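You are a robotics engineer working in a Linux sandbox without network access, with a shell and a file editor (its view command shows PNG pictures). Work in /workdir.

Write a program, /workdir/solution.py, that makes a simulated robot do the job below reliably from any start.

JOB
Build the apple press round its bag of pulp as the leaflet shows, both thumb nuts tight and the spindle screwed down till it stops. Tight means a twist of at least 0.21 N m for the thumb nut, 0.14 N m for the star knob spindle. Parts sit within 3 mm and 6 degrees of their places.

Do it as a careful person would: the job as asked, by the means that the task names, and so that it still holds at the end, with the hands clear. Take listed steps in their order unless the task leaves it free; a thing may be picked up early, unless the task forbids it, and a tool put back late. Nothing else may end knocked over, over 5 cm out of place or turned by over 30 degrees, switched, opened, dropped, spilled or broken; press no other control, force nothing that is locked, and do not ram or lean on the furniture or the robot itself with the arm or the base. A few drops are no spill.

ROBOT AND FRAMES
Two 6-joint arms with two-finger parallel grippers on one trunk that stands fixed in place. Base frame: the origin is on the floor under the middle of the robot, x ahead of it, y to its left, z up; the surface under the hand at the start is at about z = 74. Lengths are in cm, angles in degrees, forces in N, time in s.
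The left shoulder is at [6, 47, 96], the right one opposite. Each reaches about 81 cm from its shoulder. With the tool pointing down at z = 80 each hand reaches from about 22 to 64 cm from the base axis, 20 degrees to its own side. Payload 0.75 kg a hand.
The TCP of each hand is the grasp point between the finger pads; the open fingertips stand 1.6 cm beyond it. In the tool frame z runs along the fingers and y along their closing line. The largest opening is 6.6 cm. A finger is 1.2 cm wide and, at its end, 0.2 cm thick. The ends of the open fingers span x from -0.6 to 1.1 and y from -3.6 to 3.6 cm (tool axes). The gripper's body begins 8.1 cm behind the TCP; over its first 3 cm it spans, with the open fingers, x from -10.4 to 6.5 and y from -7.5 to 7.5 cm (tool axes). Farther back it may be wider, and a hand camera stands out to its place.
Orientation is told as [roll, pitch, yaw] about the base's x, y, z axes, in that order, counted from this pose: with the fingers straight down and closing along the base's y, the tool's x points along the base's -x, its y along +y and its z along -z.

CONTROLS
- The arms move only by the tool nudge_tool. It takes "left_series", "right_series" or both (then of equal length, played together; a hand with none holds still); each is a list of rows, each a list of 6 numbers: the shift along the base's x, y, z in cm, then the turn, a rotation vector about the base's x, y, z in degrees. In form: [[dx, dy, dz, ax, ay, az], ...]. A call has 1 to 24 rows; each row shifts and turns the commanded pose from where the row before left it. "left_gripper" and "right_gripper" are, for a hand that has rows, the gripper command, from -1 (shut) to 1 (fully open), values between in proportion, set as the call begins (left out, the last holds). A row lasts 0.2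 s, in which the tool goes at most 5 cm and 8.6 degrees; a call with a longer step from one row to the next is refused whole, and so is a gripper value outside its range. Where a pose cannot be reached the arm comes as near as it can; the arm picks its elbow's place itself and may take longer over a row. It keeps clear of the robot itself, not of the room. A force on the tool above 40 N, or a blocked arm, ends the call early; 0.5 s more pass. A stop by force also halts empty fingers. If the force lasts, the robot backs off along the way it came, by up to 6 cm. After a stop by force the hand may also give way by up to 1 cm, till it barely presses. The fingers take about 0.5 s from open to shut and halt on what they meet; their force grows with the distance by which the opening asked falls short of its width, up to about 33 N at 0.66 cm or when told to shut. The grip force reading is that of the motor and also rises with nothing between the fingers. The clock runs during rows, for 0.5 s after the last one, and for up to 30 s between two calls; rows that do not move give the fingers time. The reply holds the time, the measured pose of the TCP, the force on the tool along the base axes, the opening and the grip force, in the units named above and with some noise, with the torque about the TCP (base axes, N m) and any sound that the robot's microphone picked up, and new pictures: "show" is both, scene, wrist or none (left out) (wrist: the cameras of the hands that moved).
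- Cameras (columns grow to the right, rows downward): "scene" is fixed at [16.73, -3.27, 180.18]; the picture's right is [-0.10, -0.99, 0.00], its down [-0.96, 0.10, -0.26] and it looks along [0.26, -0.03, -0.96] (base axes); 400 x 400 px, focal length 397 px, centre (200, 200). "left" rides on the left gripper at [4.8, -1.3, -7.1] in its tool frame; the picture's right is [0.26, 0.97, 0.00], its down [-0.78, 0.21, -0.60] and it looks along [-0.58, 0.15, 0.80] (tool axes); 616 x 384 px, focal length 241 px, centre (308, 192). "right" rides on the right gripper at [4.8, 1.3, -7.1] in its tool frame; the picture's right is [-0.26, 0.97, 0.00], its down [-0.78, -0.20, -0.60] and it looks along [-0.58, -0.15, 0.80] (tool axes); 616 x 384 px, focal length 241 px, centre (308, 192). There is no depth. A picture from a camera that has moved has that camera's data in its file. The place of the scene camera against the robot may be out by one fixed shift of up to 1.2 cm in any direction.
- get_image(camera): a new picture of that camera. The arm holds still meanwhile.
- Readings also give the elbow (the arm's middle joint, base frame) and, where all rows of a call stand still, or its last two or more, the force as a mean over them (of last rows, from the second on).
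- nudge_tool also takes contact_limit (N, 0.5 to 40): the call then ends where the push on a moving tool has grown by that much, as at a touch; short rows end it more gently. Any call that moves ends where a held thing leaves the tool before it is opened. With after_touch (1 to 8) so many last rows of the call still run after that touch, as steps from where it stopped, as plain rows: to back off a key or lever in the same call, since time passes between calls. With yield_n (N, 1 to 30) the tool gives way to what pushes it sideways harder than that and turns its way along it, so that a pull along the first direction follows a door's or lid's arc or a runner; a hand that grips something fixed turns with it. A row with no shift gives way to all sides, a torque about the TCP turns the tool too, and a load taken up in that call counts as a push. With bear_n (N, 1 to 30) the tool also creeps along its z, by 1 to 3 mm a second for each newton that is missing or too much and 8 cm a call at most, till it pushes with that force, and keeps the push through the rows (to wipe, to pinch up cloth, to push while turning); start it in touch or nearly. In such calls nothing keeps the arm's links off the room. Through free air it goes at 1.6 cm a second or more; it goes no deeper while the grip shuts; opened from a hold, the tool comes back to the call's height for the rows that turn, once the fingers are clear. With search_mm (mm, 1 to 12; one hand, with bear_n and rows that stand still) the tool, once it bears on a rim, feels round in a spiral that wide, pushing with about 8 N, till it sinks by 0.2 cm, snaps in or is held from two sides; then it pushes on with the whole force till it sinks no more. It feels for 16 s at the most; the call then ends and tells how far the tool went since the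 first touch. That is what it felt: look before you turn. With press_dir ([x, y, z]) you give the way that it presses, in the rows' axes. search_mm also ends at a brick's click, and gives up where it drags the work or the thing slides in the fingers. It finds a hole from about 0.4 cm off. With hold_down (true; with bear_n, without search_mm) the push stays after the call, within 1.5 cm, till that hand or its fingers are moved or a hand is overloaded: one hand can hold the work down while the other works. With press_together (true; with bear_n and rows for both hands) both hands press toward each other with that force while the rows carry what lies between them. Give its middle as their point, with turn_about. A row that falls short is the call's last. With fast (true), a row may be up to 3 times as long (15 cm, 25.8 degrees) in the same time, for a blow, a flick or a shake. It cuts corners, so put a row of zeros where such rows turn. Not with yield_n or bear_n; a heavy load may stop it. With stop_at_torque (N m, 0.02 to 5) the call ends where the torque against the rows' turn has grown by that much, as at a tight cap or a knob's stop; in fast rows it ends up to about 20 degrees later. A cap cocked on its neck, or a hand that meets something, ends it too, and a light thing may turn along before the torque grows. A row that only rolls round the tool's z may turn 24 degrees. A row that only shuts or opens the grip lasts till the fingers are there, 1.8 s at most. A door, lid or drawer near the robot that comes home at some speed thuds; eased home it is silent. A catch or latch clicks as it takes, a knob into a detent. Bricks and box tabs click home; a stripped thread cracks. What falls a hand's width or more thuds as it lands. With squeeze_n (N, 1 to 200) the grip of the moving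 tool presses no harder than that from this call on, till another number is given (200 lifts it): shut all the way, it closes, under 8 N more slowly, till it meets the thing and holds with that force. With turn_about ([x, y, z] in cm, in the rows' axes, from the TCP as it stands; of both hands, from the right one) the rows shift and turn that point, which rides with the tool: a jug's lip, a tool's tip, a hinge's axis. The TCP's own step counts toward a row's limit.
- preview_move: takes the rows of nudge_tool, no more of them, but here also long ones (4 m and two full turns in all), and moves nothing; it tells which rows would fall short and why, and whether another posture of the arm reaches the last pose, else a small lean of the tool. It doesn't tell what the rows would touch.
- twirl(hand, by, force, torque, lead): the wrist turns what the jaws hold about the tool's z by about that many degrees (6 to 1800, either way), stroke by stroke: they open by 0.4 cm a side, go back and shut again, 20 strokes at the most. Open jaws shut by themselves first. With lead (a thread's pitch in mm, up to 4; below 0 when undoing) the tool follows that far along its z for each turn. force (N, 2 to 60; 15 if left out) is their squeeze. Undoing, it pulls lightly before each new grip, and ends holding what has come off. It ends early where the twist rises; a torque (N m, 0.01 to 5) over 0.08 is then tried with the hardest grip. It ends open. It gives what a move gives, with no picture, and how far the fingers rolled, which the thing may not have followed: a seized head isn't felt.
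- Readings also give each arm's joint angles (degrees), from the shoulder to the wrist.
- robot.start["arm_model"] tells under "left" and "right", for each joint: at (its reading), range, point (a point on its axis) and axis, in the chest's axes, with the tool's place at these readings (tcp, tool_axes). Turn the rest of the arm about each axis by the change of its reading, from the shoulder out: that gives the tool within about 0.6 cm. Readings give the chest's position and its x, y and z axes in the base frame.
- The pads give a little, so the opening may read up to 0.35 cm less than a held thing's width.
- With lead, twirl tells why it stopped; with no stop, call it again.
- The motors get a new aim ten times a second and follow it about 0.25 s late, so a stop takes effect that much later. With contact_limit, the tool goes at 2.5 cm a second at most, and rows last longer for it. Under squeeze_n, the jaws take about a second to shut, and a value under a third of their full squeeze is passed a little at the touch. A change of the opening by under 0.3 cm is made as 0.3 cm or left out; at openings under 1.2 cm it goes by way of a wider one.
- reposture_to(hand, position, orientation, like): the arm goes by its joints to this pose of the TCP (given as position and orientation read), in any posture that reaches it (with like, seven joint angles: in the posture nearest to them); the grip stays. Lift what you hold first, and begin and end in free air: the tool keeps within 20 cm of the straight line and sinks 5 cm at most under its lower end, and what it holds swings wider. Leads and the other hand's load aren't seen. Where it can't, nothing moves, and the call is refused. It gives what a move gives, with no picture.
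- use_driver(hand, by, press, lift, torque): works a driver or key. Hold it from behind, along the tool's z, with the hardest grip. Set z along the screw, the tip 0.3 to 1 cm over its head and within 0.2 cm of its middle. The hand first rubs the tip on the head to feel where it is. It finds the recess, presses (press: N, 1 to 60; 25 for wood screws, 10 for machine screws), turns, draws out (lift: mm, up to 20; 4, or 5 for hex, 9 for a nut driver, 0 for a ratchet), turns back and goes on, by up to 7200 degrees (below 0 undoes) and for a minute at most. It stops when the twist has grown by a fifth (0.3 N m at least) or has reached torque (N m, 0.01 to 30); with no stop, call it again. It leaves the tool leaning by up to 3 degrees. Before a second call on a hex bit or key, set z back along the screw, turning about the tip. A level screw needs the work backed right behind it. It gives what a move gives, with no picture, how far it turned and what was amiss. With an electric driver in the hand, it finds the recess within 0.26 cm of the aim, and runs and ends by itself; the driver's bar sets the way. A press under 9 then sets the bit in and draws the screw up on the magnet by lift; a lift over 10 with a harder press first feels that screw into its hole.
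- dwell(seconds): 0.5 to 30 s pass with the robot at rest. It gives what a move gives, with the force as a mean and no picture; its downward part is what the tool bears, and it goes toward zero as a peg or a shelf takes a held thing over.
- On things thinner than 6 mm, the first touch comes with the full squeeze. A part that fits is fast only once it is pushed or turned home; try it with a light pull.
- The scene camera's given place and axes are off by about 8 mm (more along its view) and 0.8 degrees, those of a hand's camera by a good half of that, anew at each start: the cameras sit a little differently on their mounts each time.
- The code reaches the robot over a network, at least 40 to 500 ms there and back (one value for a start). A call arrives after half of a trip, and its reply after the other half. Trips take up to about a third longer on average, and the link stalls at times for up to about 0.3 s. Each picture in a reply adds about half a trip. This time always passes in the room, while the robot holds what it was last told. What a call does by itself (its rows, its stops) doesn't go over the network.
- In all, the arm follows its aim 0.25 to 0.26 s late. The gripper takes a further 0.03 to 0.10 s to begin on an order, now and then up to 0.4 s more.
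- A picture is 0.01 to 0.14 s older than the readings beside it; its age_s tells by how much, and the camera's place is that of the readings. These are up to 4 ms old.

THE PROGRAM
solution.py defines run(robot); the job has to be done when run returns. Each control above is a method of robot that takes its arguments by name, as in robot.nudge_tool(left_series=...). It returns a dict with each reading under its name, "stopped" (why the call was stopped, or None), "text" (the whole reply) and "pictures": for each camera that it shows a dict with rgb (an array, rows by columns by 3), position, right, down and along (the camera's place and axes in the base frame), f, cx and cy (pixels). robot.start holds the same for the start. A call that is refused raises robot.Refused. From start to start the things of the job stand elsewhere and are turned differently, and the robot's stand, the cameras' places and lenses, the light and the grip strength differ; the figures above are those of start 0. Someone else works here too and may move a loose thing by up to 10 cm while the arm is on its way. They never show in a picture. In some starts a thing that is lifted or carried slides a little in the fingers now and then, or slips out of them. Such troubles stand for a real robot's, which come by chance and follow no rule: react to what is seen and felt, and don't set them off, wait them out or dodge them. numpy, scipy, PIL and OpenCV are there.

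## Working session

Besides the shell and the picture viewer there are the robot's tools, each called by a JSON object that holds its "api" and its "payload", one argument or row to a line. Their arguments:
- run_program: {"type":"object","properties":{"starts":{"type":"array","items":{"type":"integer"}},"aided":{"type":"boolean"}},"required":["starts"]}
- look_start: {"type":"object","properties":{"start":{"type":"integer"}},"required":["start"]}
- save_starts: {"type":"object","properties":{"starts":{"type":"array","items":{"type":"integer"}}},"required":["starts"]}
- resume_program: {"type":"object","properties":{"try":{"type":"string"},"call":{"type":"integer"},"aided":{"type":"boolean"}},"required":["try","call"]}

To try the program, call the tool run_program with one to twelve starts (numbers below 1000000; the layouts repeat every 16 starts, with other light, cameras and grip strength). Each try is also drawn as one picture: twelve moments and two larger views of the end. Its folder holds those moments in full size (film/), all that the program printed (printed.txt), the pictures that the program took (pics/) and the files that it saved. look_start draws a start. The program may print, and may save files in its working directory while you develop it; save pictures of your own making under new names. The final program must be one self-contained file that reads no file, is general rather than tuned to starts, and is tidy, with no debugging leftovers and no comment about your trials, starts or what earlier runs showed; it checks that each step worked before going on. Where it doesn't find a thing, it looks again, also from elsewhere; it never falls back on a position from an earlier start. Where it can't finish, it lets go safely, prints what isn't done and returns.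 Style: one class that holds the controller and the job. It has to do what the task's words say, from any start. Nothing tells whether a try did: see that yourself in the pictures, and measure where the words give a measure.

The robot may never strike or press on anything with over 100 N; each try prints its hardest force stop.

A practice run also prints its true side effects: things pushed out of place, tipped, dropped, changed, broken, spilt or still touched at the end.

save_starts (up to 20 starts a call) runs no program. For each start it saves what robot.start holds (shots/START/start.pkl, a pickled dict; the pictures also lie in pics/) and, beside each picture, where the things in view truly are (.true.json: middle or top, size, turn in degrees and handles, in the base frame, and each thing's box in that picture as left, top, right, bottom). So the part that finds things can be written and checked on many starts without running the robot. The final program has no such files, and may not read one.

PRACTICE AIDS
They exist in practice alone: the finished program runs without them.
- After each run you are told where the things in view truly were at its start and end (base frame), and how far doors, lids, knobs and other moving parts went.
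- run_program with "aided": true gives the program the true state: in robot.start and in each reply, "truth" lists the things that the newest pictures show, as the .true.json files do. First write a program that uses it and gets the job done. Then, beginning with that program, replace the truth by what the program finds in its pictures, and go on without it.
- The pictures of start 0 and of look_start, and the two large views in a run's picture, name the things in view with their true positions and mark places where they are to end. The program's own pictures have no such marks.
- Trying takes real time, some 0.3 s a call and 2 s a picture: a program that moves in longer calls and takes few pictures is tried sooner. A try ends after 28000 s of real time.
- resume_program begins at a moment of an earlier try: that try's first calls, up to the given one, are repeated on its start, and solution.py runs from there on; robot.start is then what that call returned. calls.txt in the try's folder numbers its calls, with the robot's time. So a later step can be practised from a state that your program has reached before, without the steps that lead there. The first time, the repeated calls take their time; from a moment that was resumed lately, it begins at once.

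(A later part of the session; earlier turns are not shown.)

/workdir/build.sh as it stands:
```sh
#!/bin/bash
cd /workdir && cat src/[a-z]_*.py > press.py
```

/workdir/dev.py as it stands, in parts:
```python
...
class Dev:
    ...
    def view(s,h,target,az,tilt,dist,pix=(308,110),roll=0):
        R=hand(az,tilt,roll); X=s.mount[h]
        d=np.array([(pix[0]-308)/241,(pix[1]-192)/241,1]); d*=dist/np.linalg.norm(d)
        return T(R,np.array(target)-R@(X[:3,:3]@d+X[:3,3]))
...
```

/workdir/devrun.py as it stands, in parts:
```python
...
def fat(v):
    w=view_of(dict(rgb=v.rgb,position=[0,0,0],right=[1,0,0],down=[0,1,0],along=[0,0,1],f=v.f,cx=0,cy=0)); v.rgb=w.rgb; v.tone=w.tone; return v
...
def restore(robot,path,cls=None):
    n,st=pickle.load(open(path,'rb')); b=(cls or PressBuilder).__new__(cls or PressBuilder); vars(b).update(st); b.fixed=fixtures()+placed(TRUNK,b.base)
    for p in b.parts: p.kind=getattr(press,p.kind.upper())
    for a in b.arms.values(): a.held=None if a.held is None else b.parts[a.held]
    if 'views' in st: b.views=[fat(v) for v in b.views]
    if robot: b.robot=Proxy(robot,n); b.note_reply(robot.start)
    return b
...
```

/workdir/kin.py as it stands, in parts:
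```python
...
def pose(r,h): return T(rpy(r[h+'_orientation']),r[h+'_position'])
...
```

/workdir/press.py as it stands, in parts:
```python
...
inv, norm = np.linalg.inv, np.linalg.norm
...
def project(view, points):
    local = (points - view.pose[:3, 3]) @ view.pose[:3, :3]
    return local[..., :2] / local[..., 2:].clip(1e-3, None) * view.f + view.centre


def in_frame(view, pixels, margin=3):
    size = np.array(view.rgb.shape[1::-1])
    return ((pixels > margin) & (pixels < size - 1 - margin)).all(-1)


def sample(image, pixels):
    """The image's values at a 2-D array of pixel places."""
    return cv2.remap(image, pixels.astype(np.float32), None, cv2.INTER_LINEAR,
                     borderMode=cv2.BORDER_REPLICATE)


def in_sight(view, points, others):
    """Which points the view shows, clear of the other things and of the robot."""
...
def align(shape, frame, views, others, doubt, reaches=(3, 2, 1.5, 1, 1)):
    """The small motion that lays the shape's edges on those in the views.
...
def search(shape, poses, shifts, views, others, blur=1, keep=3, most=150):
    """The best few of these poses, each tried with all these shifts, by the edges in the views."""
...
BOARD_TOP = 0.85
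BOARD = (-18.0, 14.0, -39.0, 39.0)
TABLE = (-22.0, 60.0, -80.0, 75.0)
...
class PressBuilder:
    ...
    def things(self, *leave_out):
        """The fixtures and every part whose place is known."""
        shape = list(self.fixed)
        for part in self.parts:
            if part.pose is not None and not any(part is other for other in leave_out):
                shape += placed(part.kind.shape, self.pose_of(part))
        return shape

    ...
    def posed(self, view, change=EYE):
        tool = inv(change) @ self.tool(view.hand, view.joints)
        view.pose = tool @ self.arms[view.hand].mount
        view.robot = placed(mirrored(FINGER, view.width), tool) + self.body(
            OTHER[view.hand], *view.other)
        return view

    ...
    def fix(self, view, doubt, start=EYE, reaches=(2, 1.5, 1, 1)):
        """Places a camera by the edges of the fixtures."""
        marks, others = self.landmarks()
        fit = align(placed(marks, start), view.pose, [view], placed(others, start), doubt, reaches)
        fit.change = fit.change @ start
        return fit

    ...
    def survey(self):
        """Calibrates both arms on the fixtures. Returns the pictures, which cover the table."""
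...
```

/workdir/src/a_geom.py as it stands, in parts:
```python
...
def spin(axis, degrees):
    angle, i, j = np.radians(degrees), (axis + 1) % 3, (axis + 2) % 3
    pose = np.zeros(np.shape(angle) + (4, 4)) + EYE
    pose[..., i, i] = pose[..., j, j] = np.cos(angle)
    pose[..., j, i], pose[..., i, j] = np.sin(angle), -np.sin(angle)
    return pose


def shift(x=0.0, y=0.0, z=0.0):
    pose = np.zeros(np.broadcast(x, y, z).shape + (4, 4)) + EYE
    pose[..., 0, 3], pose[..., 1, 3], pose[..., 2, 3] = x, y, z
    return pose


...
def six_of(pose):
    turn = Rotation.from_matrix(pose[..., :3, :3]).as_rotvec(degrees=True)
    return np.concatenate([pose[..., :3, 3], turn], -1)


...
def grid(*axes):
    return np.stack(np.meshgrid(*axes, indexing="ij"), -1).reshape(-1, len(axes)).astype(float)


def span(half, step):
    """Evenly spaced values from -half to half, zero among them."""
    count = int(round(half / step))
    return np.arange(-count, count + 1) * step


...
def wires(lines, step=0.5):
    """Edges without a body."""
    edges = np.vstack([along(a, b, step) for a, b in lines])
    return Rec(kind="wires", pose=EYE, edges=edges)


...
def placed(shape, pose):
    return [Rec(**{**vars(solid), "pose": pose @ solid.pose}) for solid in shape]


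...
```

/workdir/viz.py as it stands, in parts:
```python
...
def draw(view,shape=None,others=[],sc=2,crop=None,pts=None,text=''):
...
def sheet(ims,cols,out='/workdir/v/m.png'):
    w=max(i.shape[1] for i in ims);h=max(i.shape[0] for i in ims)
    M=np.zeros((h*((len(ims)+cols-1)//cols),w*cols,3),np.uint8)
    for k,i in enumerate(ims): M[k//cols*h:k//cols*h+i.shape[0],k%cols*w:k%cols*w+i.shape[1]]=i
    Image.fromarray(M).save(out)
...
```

```bash
cd /workdir && cat > data.py <<'EOF'
from devrun import *
import glob
def load(k,run=None):
    d=glob.glob('/workdir/runs/%s_start%d'%(run or ('032' if k<8 else '033'),k))[0]
    b=restore(None,d+'/survey.ck'); b.scene=fat(b.scene)
    b.views=[b.posed(v) for v in b.views]
    return b
EOF
cat > t9.py <<'EOF'
from data import *
ims=[]
for k in map(int,sys.argv[1:]):
    b=load(k); xs=np.arange(26,-24,-.15); ys=np.arange(56,-58,-.15)
    P=grid(xs,ys,[1.6]); cols=[]
    T=b.things()
    for v in b.views:
        f=b.fix(v,[.08]*3+[.12]*3)
        if f.share>.4 and f.count>60: b.posed(v,f.change)
        s=in_sight(v,P,T); c=sample(v.rgb,project(v,P).reshape(len(xs),len(ys),2)).reshape(-1,3)
        s&=norm(P-v.pose[:3,3],axis=1)<45
        c[~s]=np.nan; cols.append(c)
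    cols=np.array(cols); n=np.isfinite(cols[...,0]).sum(0)
    im=np.nan_to_num(np.nanmedian(cols,0)); im[n==1]=im[n==1]*.6+(0,0,100); im[n==0]=(255,0,255)
    im=im.reshape(len(xs),len(ys),3).astype(np.uint8).copy(); cv2.putText(im,str(k),(3,14),0,.5,(255,255,0),1); ims.append(im)
sheet(ims,2)
EOF
time python -W ignore t9.py 0 1 2 3 4 5 6 7
```

```text
real	0m32.140s
user	0m51.015s
sys	0m3.264s
```

View /workdir/v/m.png

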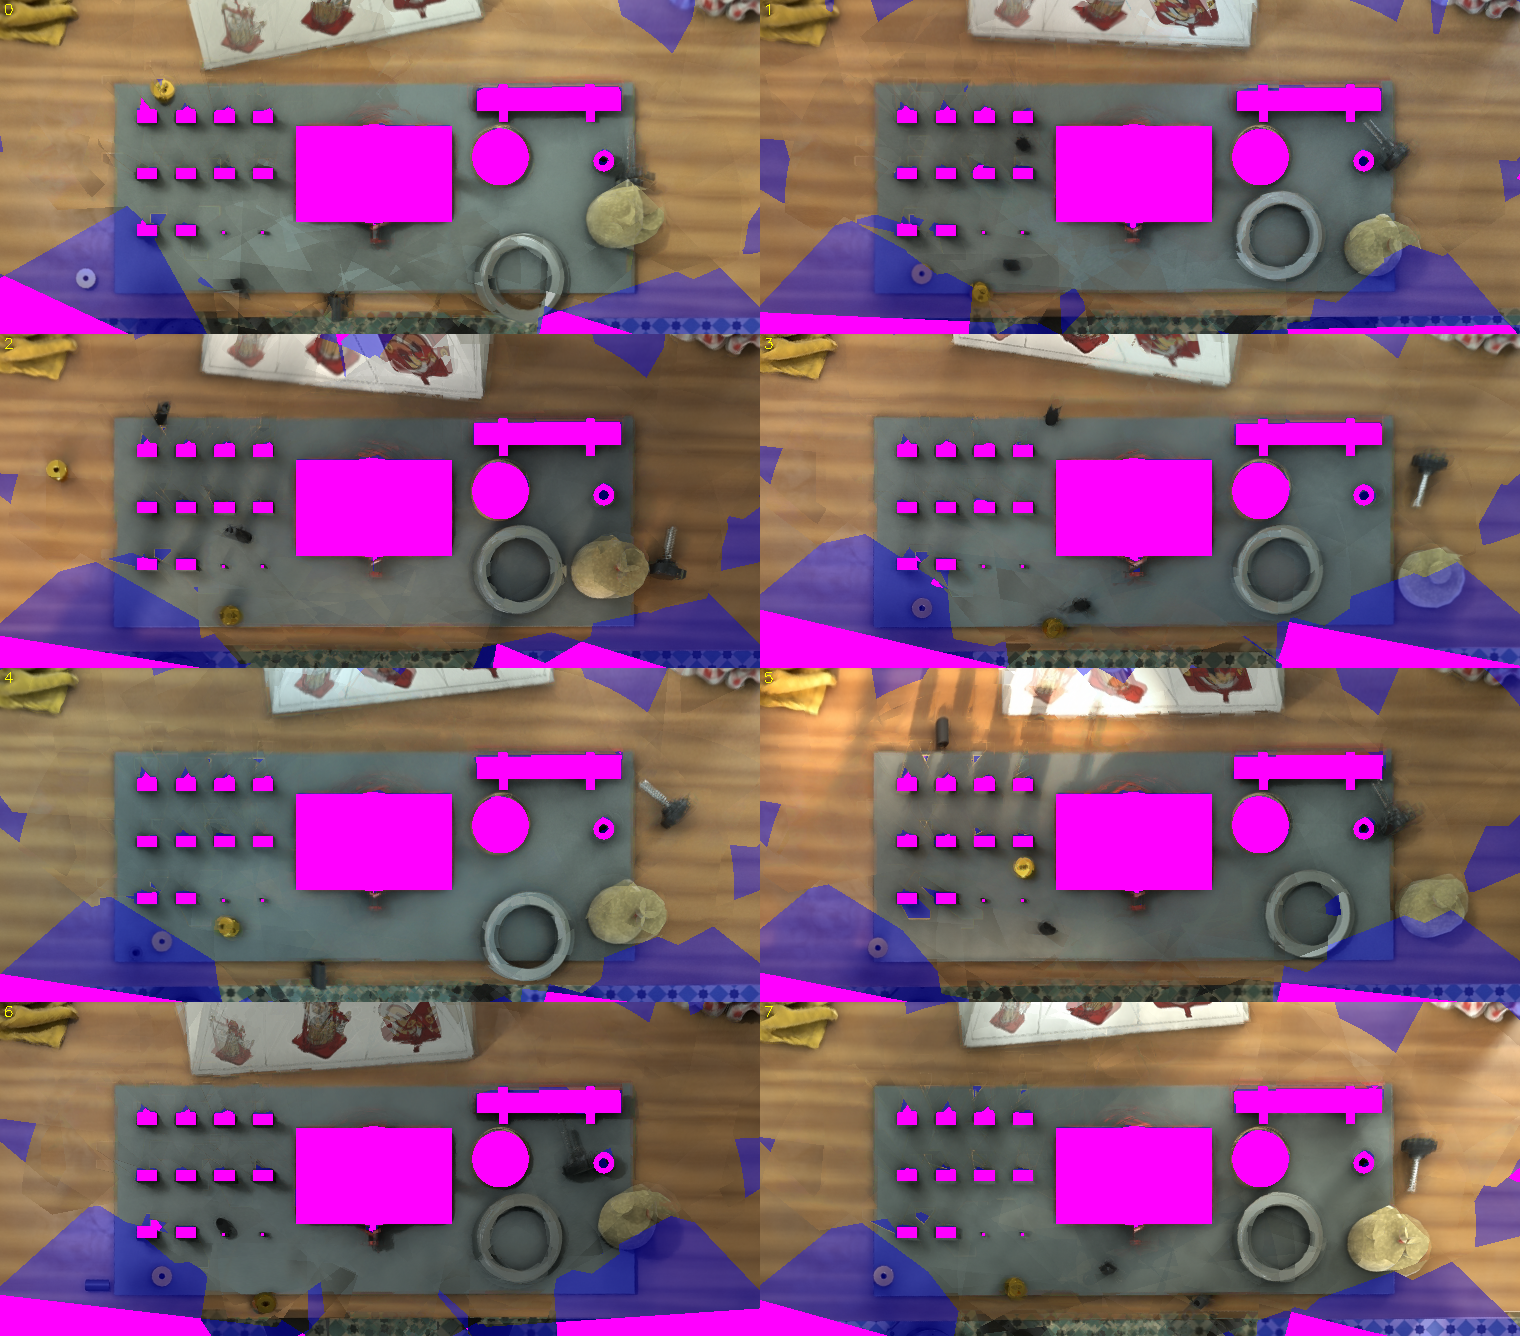

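```bash
cd /workdir && time python -W ignore t9.py 8 9 10 11 12 13 14 15
```

```text
real	0m33.071s
user	0m51.769s
sys	0m3.727s
```

View /workdir/v/m.png

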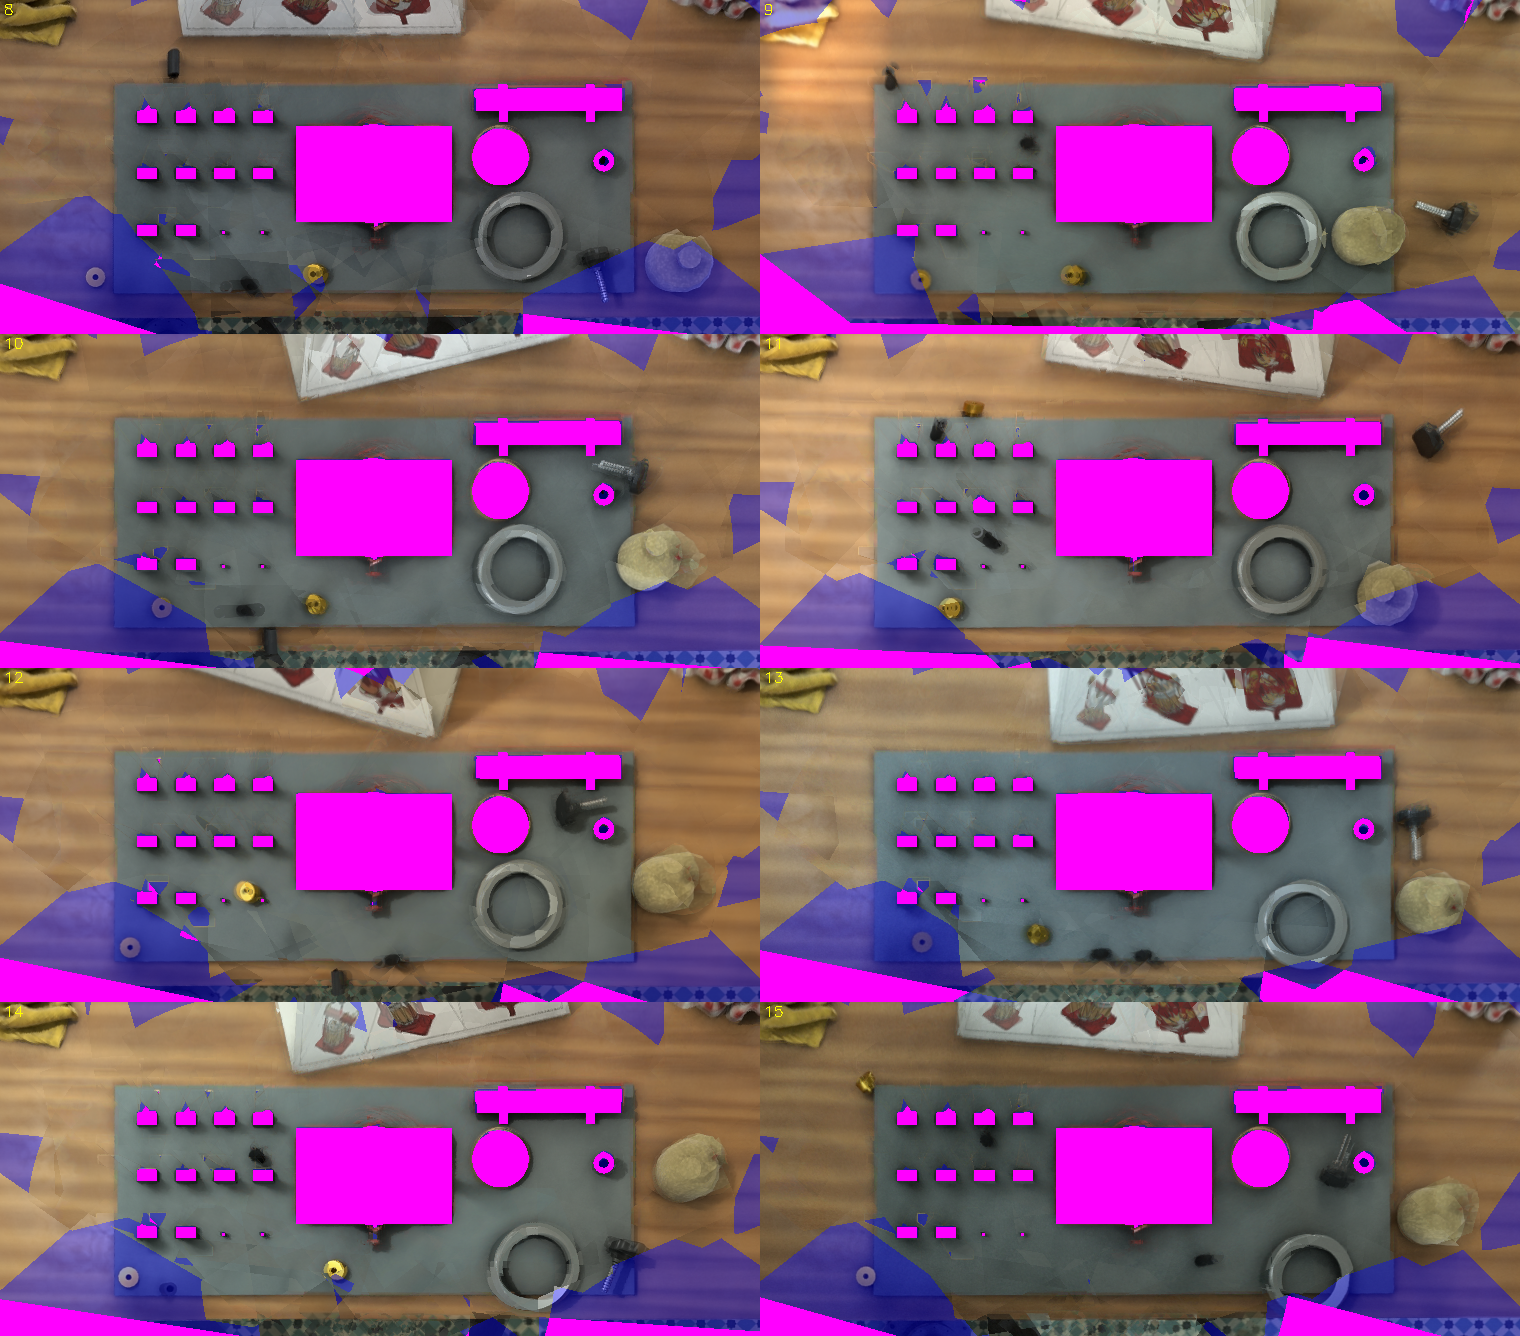

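```bash
cd /workdir && cat > t10.py <<'EOF'
from data import *
ims=[]
for k,p in eval(sys.argv[1]):
    b=load(k); p=np.array(p,float); T=b.things()
    vs=[v for v in b.views if in_sight(v,p[None],T)[0]]; vs.sort(key=lambda v:norm(v.pose[:3,3]-p))
    for v in (vs*6)[:6]: ims.append(draw(v,None,sc=min(10,110/(float(sys.argv[2])*241/norm(v.pose[:3,3]-p))),crop=(p,110),text='%d %s'%(k,v.pose[:3,3].round())))
sheet(ims,6)
EOF
python t10.py "[(11,(15.3,24,1.5)),(15,(14,40,1.5)),(11,(12,-46,2)),(3,(-18,12,1.5)),(1,(-18,23,1.5)),(6,(-19,16,1.5))]" 4
```

```text
(no output)
```

View /workdir/v/m.png

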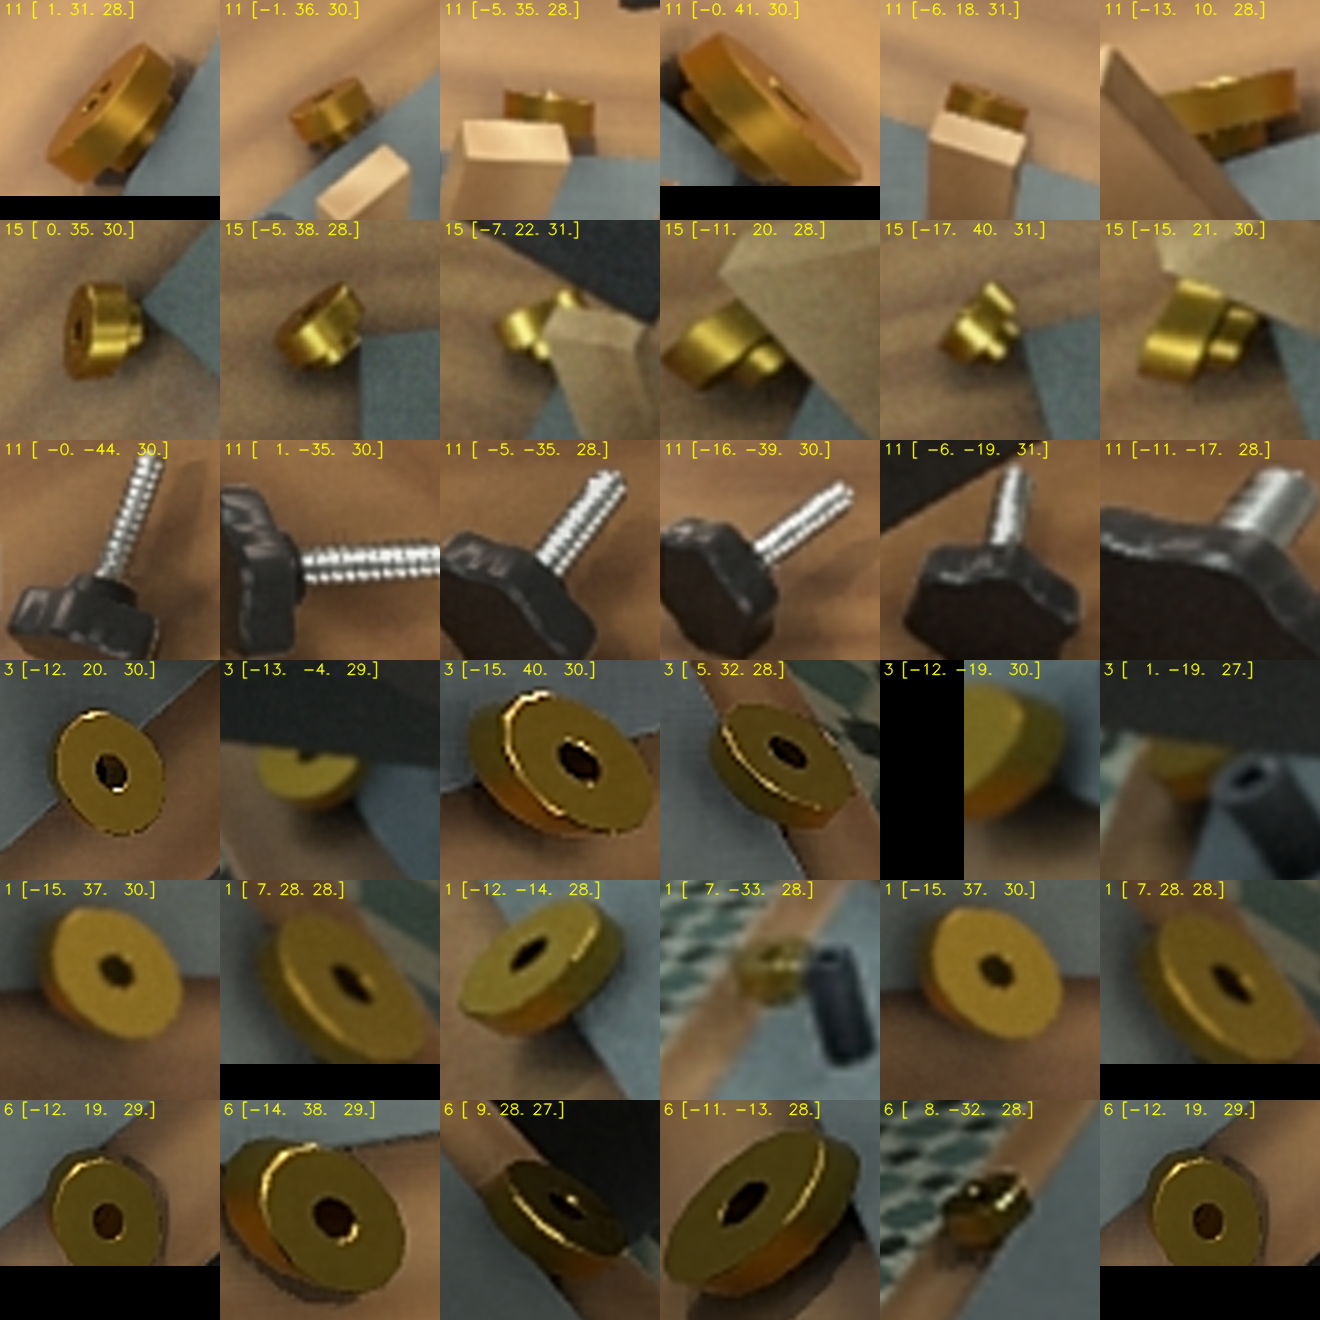

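```bash
cd /workdir && cat > t11.py <<'EOF'
from data import *
def card(w,l,a,z0):
    top=(l*np.cos(np.radians(a)),z0+l*np.sin(np.radians(a)))
    c=[(0,-w/2,z0),(0,w/2,z0),(top[0],w/2,top[1]),(top[0],-w/2,top[1])]
    return [wires(zip(c,c[1:]+c[:1]),1.0)]
ims=[]
for k in map(int,sys.argv[1:]):
    b=load(k); T=b.things(); f=b.fix(b.scene,[1]*3+[1]*3,reaches=(4,3,2,1,1)); b.scene.pose=inv(f.change)@b.scene.pose
    vs=[v for v in b.views if in_frame(v,project(v,grid([20,33],[-18,18],[3,22]))).sum()>3]+[b.scene]
    S=card(42,29.7,63,.2); t=time.time()
    P=search(S,[shift(21)@spin(Z,a) for a in span(24,1.5)],grid(span(6,.3),span(16,.4),[0]),vs,T,2,4,60)
    fits=[(align(placed(S,p),p,vs,T,[1,1,.5,1,3,2],(5,4,3,2,1,1)),p) for p in P]
    fit,p=max(fits,key=lambda a:a[0].share); p=fit.change@p
    print(k,len(vs),six_of(p),[round(f.share,2) for f,_ in fits],round(time.time()-t,1))
    ims+=[draw(v,placed(S,p),T,sc=.8) for v in (vs[0],vs[-2],vs[-1])]
sheet(ims,3)
EOF
python t11.py 0 6 12
```

```text
0 17 [20.37  4.82  0.31 -0.19  1.28 11.24] [np.float64(0.8), np.float64(0.8), np.float64(0.8), np.float64(0.8)] 6.1
6 17 [17.12  6.11  0.36 -0.04  1.66  4.22] [np.float64(0.77), np.float64(0.78), np.float64(0.77), np.float64(0.67)] 6.3
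12 19 [ 22.36  11.29   0.33   0.38   1.44 -16.57] [np.float64(0.83), np.float64(0.83), np.float64(0.83), np.float64(0.83)] 7.5
```

View /workdir/v/m.png

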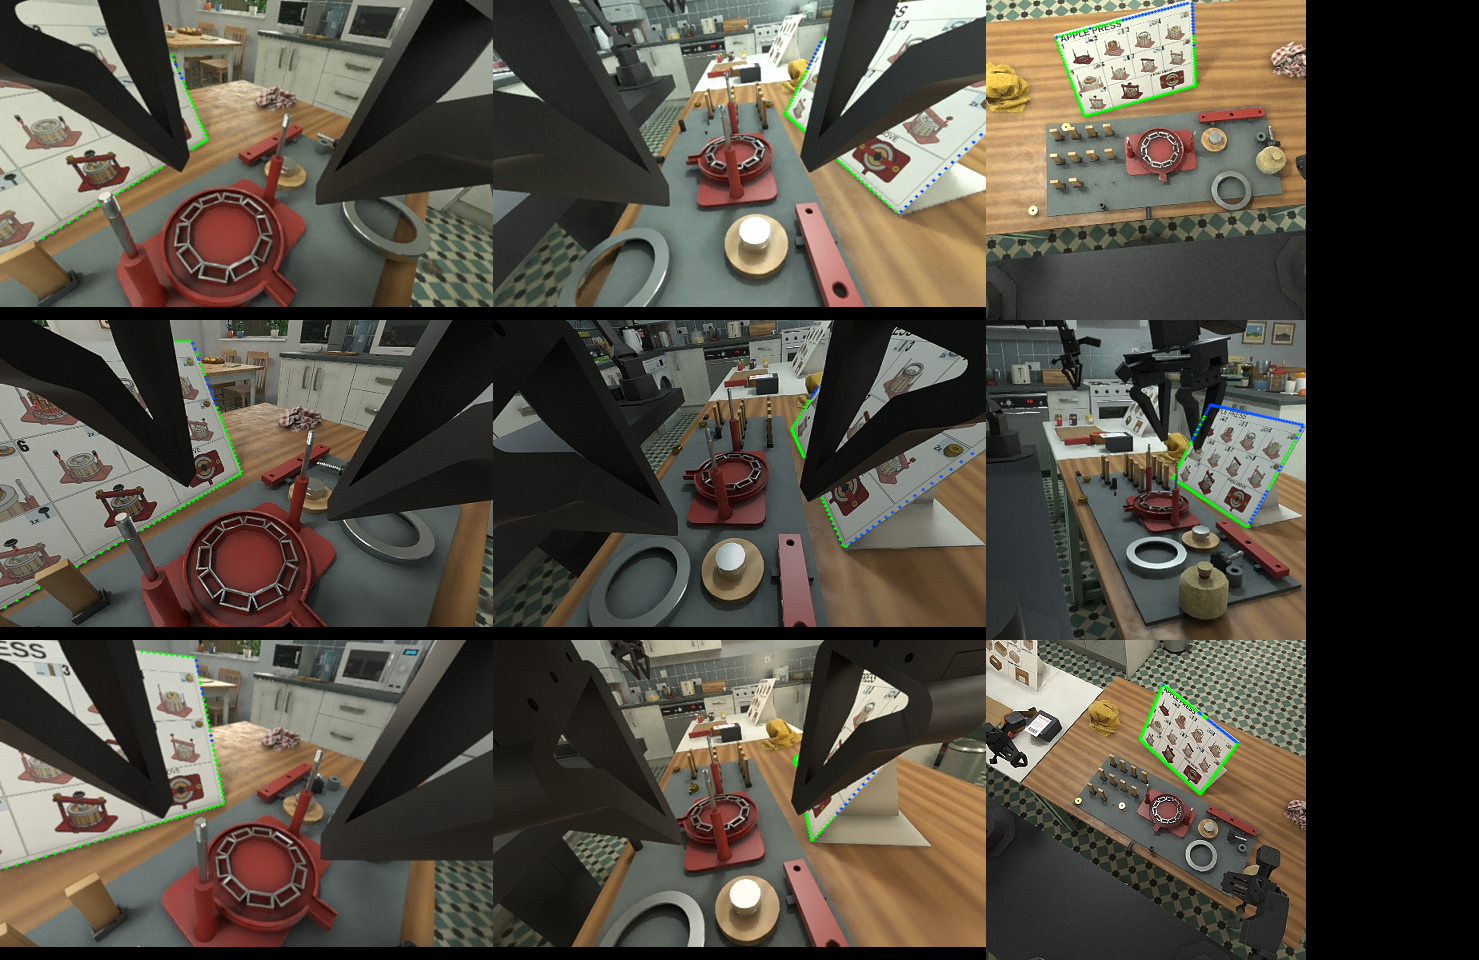

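```bash
cd /workdir && git mv 2>/dev/null; mv src/g_hand.py src/h_hand.py; mv src/f_fine.py src/g_fine.py; ./build.sh; cat > t12.py <<'EOF'
from data import *
CELL=.4
ROWS,COLS=np.arange(-21.6,24,CELL),np.arange(-58,58,CELL)
def on_board(p): return (p[...,X]>BOARD[0])&(p[...,X]<BOARD[1])&(p[...,Y]>BOARD[2])&(p[...,Y]<BOARD[3])
CELLS=grid(ROWS,COLS,[0.9]); CELLS[:,Z]+=BOARD_TOP*on_board(CELLS)
MIX=np.array([[1/3,1,0],[1/3,-1,1],[1/3,0,-1]])
def tints(view,things,WOOD):
    eye=view.pose[:3,3]; hits=eye+(CELLS-eye)*((eye[Z]-CELLS[:,Z]+.85)/(eye[Z]-CELLS[:,Z]))[:,None]
    seen=(norm(CELLS-eye,axis=1)<45)&(hits[:,X]>TABLE[0]); seen[seen]=in_sight(view,hits[seen],things)
    col=np.log(sample(view.rgb,project(view,CELLS).reshape(len(ROWS),-1,2))+8).reshape(-1,3)@MIX
    return col,seen,on_board(hits)
if __name__=='__main__':
  for k in range(0,16,3):
    b=load(k); T=b.things(); out=[]
    for v in b.views:
        col,seen,ob=tints(v,T[2:],0)
        if (seen&ob).sum()>500 and (seen&~ob).sum()>500: out.append(np.r_[np.median(col[seen&~ob],0)-np.median(col[seen&ob],0),np.median(col[seen&ob],0)])
    print(k,np.mean(out,0),np.std(out,0))
EOF
time python t12.py
```

```text
0 [ 0.07  0.32  0.31  4.79 -0.1   0.06] [0.09 0.01 0.02 0.11 0.02 0.02]
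3 [ 0.11  0.32  0.32  4.6  -0.1   0.01] [0.1  0.01 0.03 0.06 0.04 0.02]
6 [ 0.07  0.31  0.27  4.51 -0.1   0.02] [0.09 0.03 0.08 0.1  0.01 0.01]
9 [ 0.1   0.32  0.31  4.63 -0.08  0.06] [0.1  0.01 0.03 0.06 0.02 0.  ]
12 [ 0.07  0.33  0.31  4.68 -0.06  0.05] [0.08 0.01 0.02 0.08 0.02 0.03]
15 [ 0.13  0.32  0.3   4.42 -0.1   0.04] [0.1  0.01 0.03 0.07 0.02 0.01]
real	0m2.602s
user	0m4.344s
sys	0m0.236s
```

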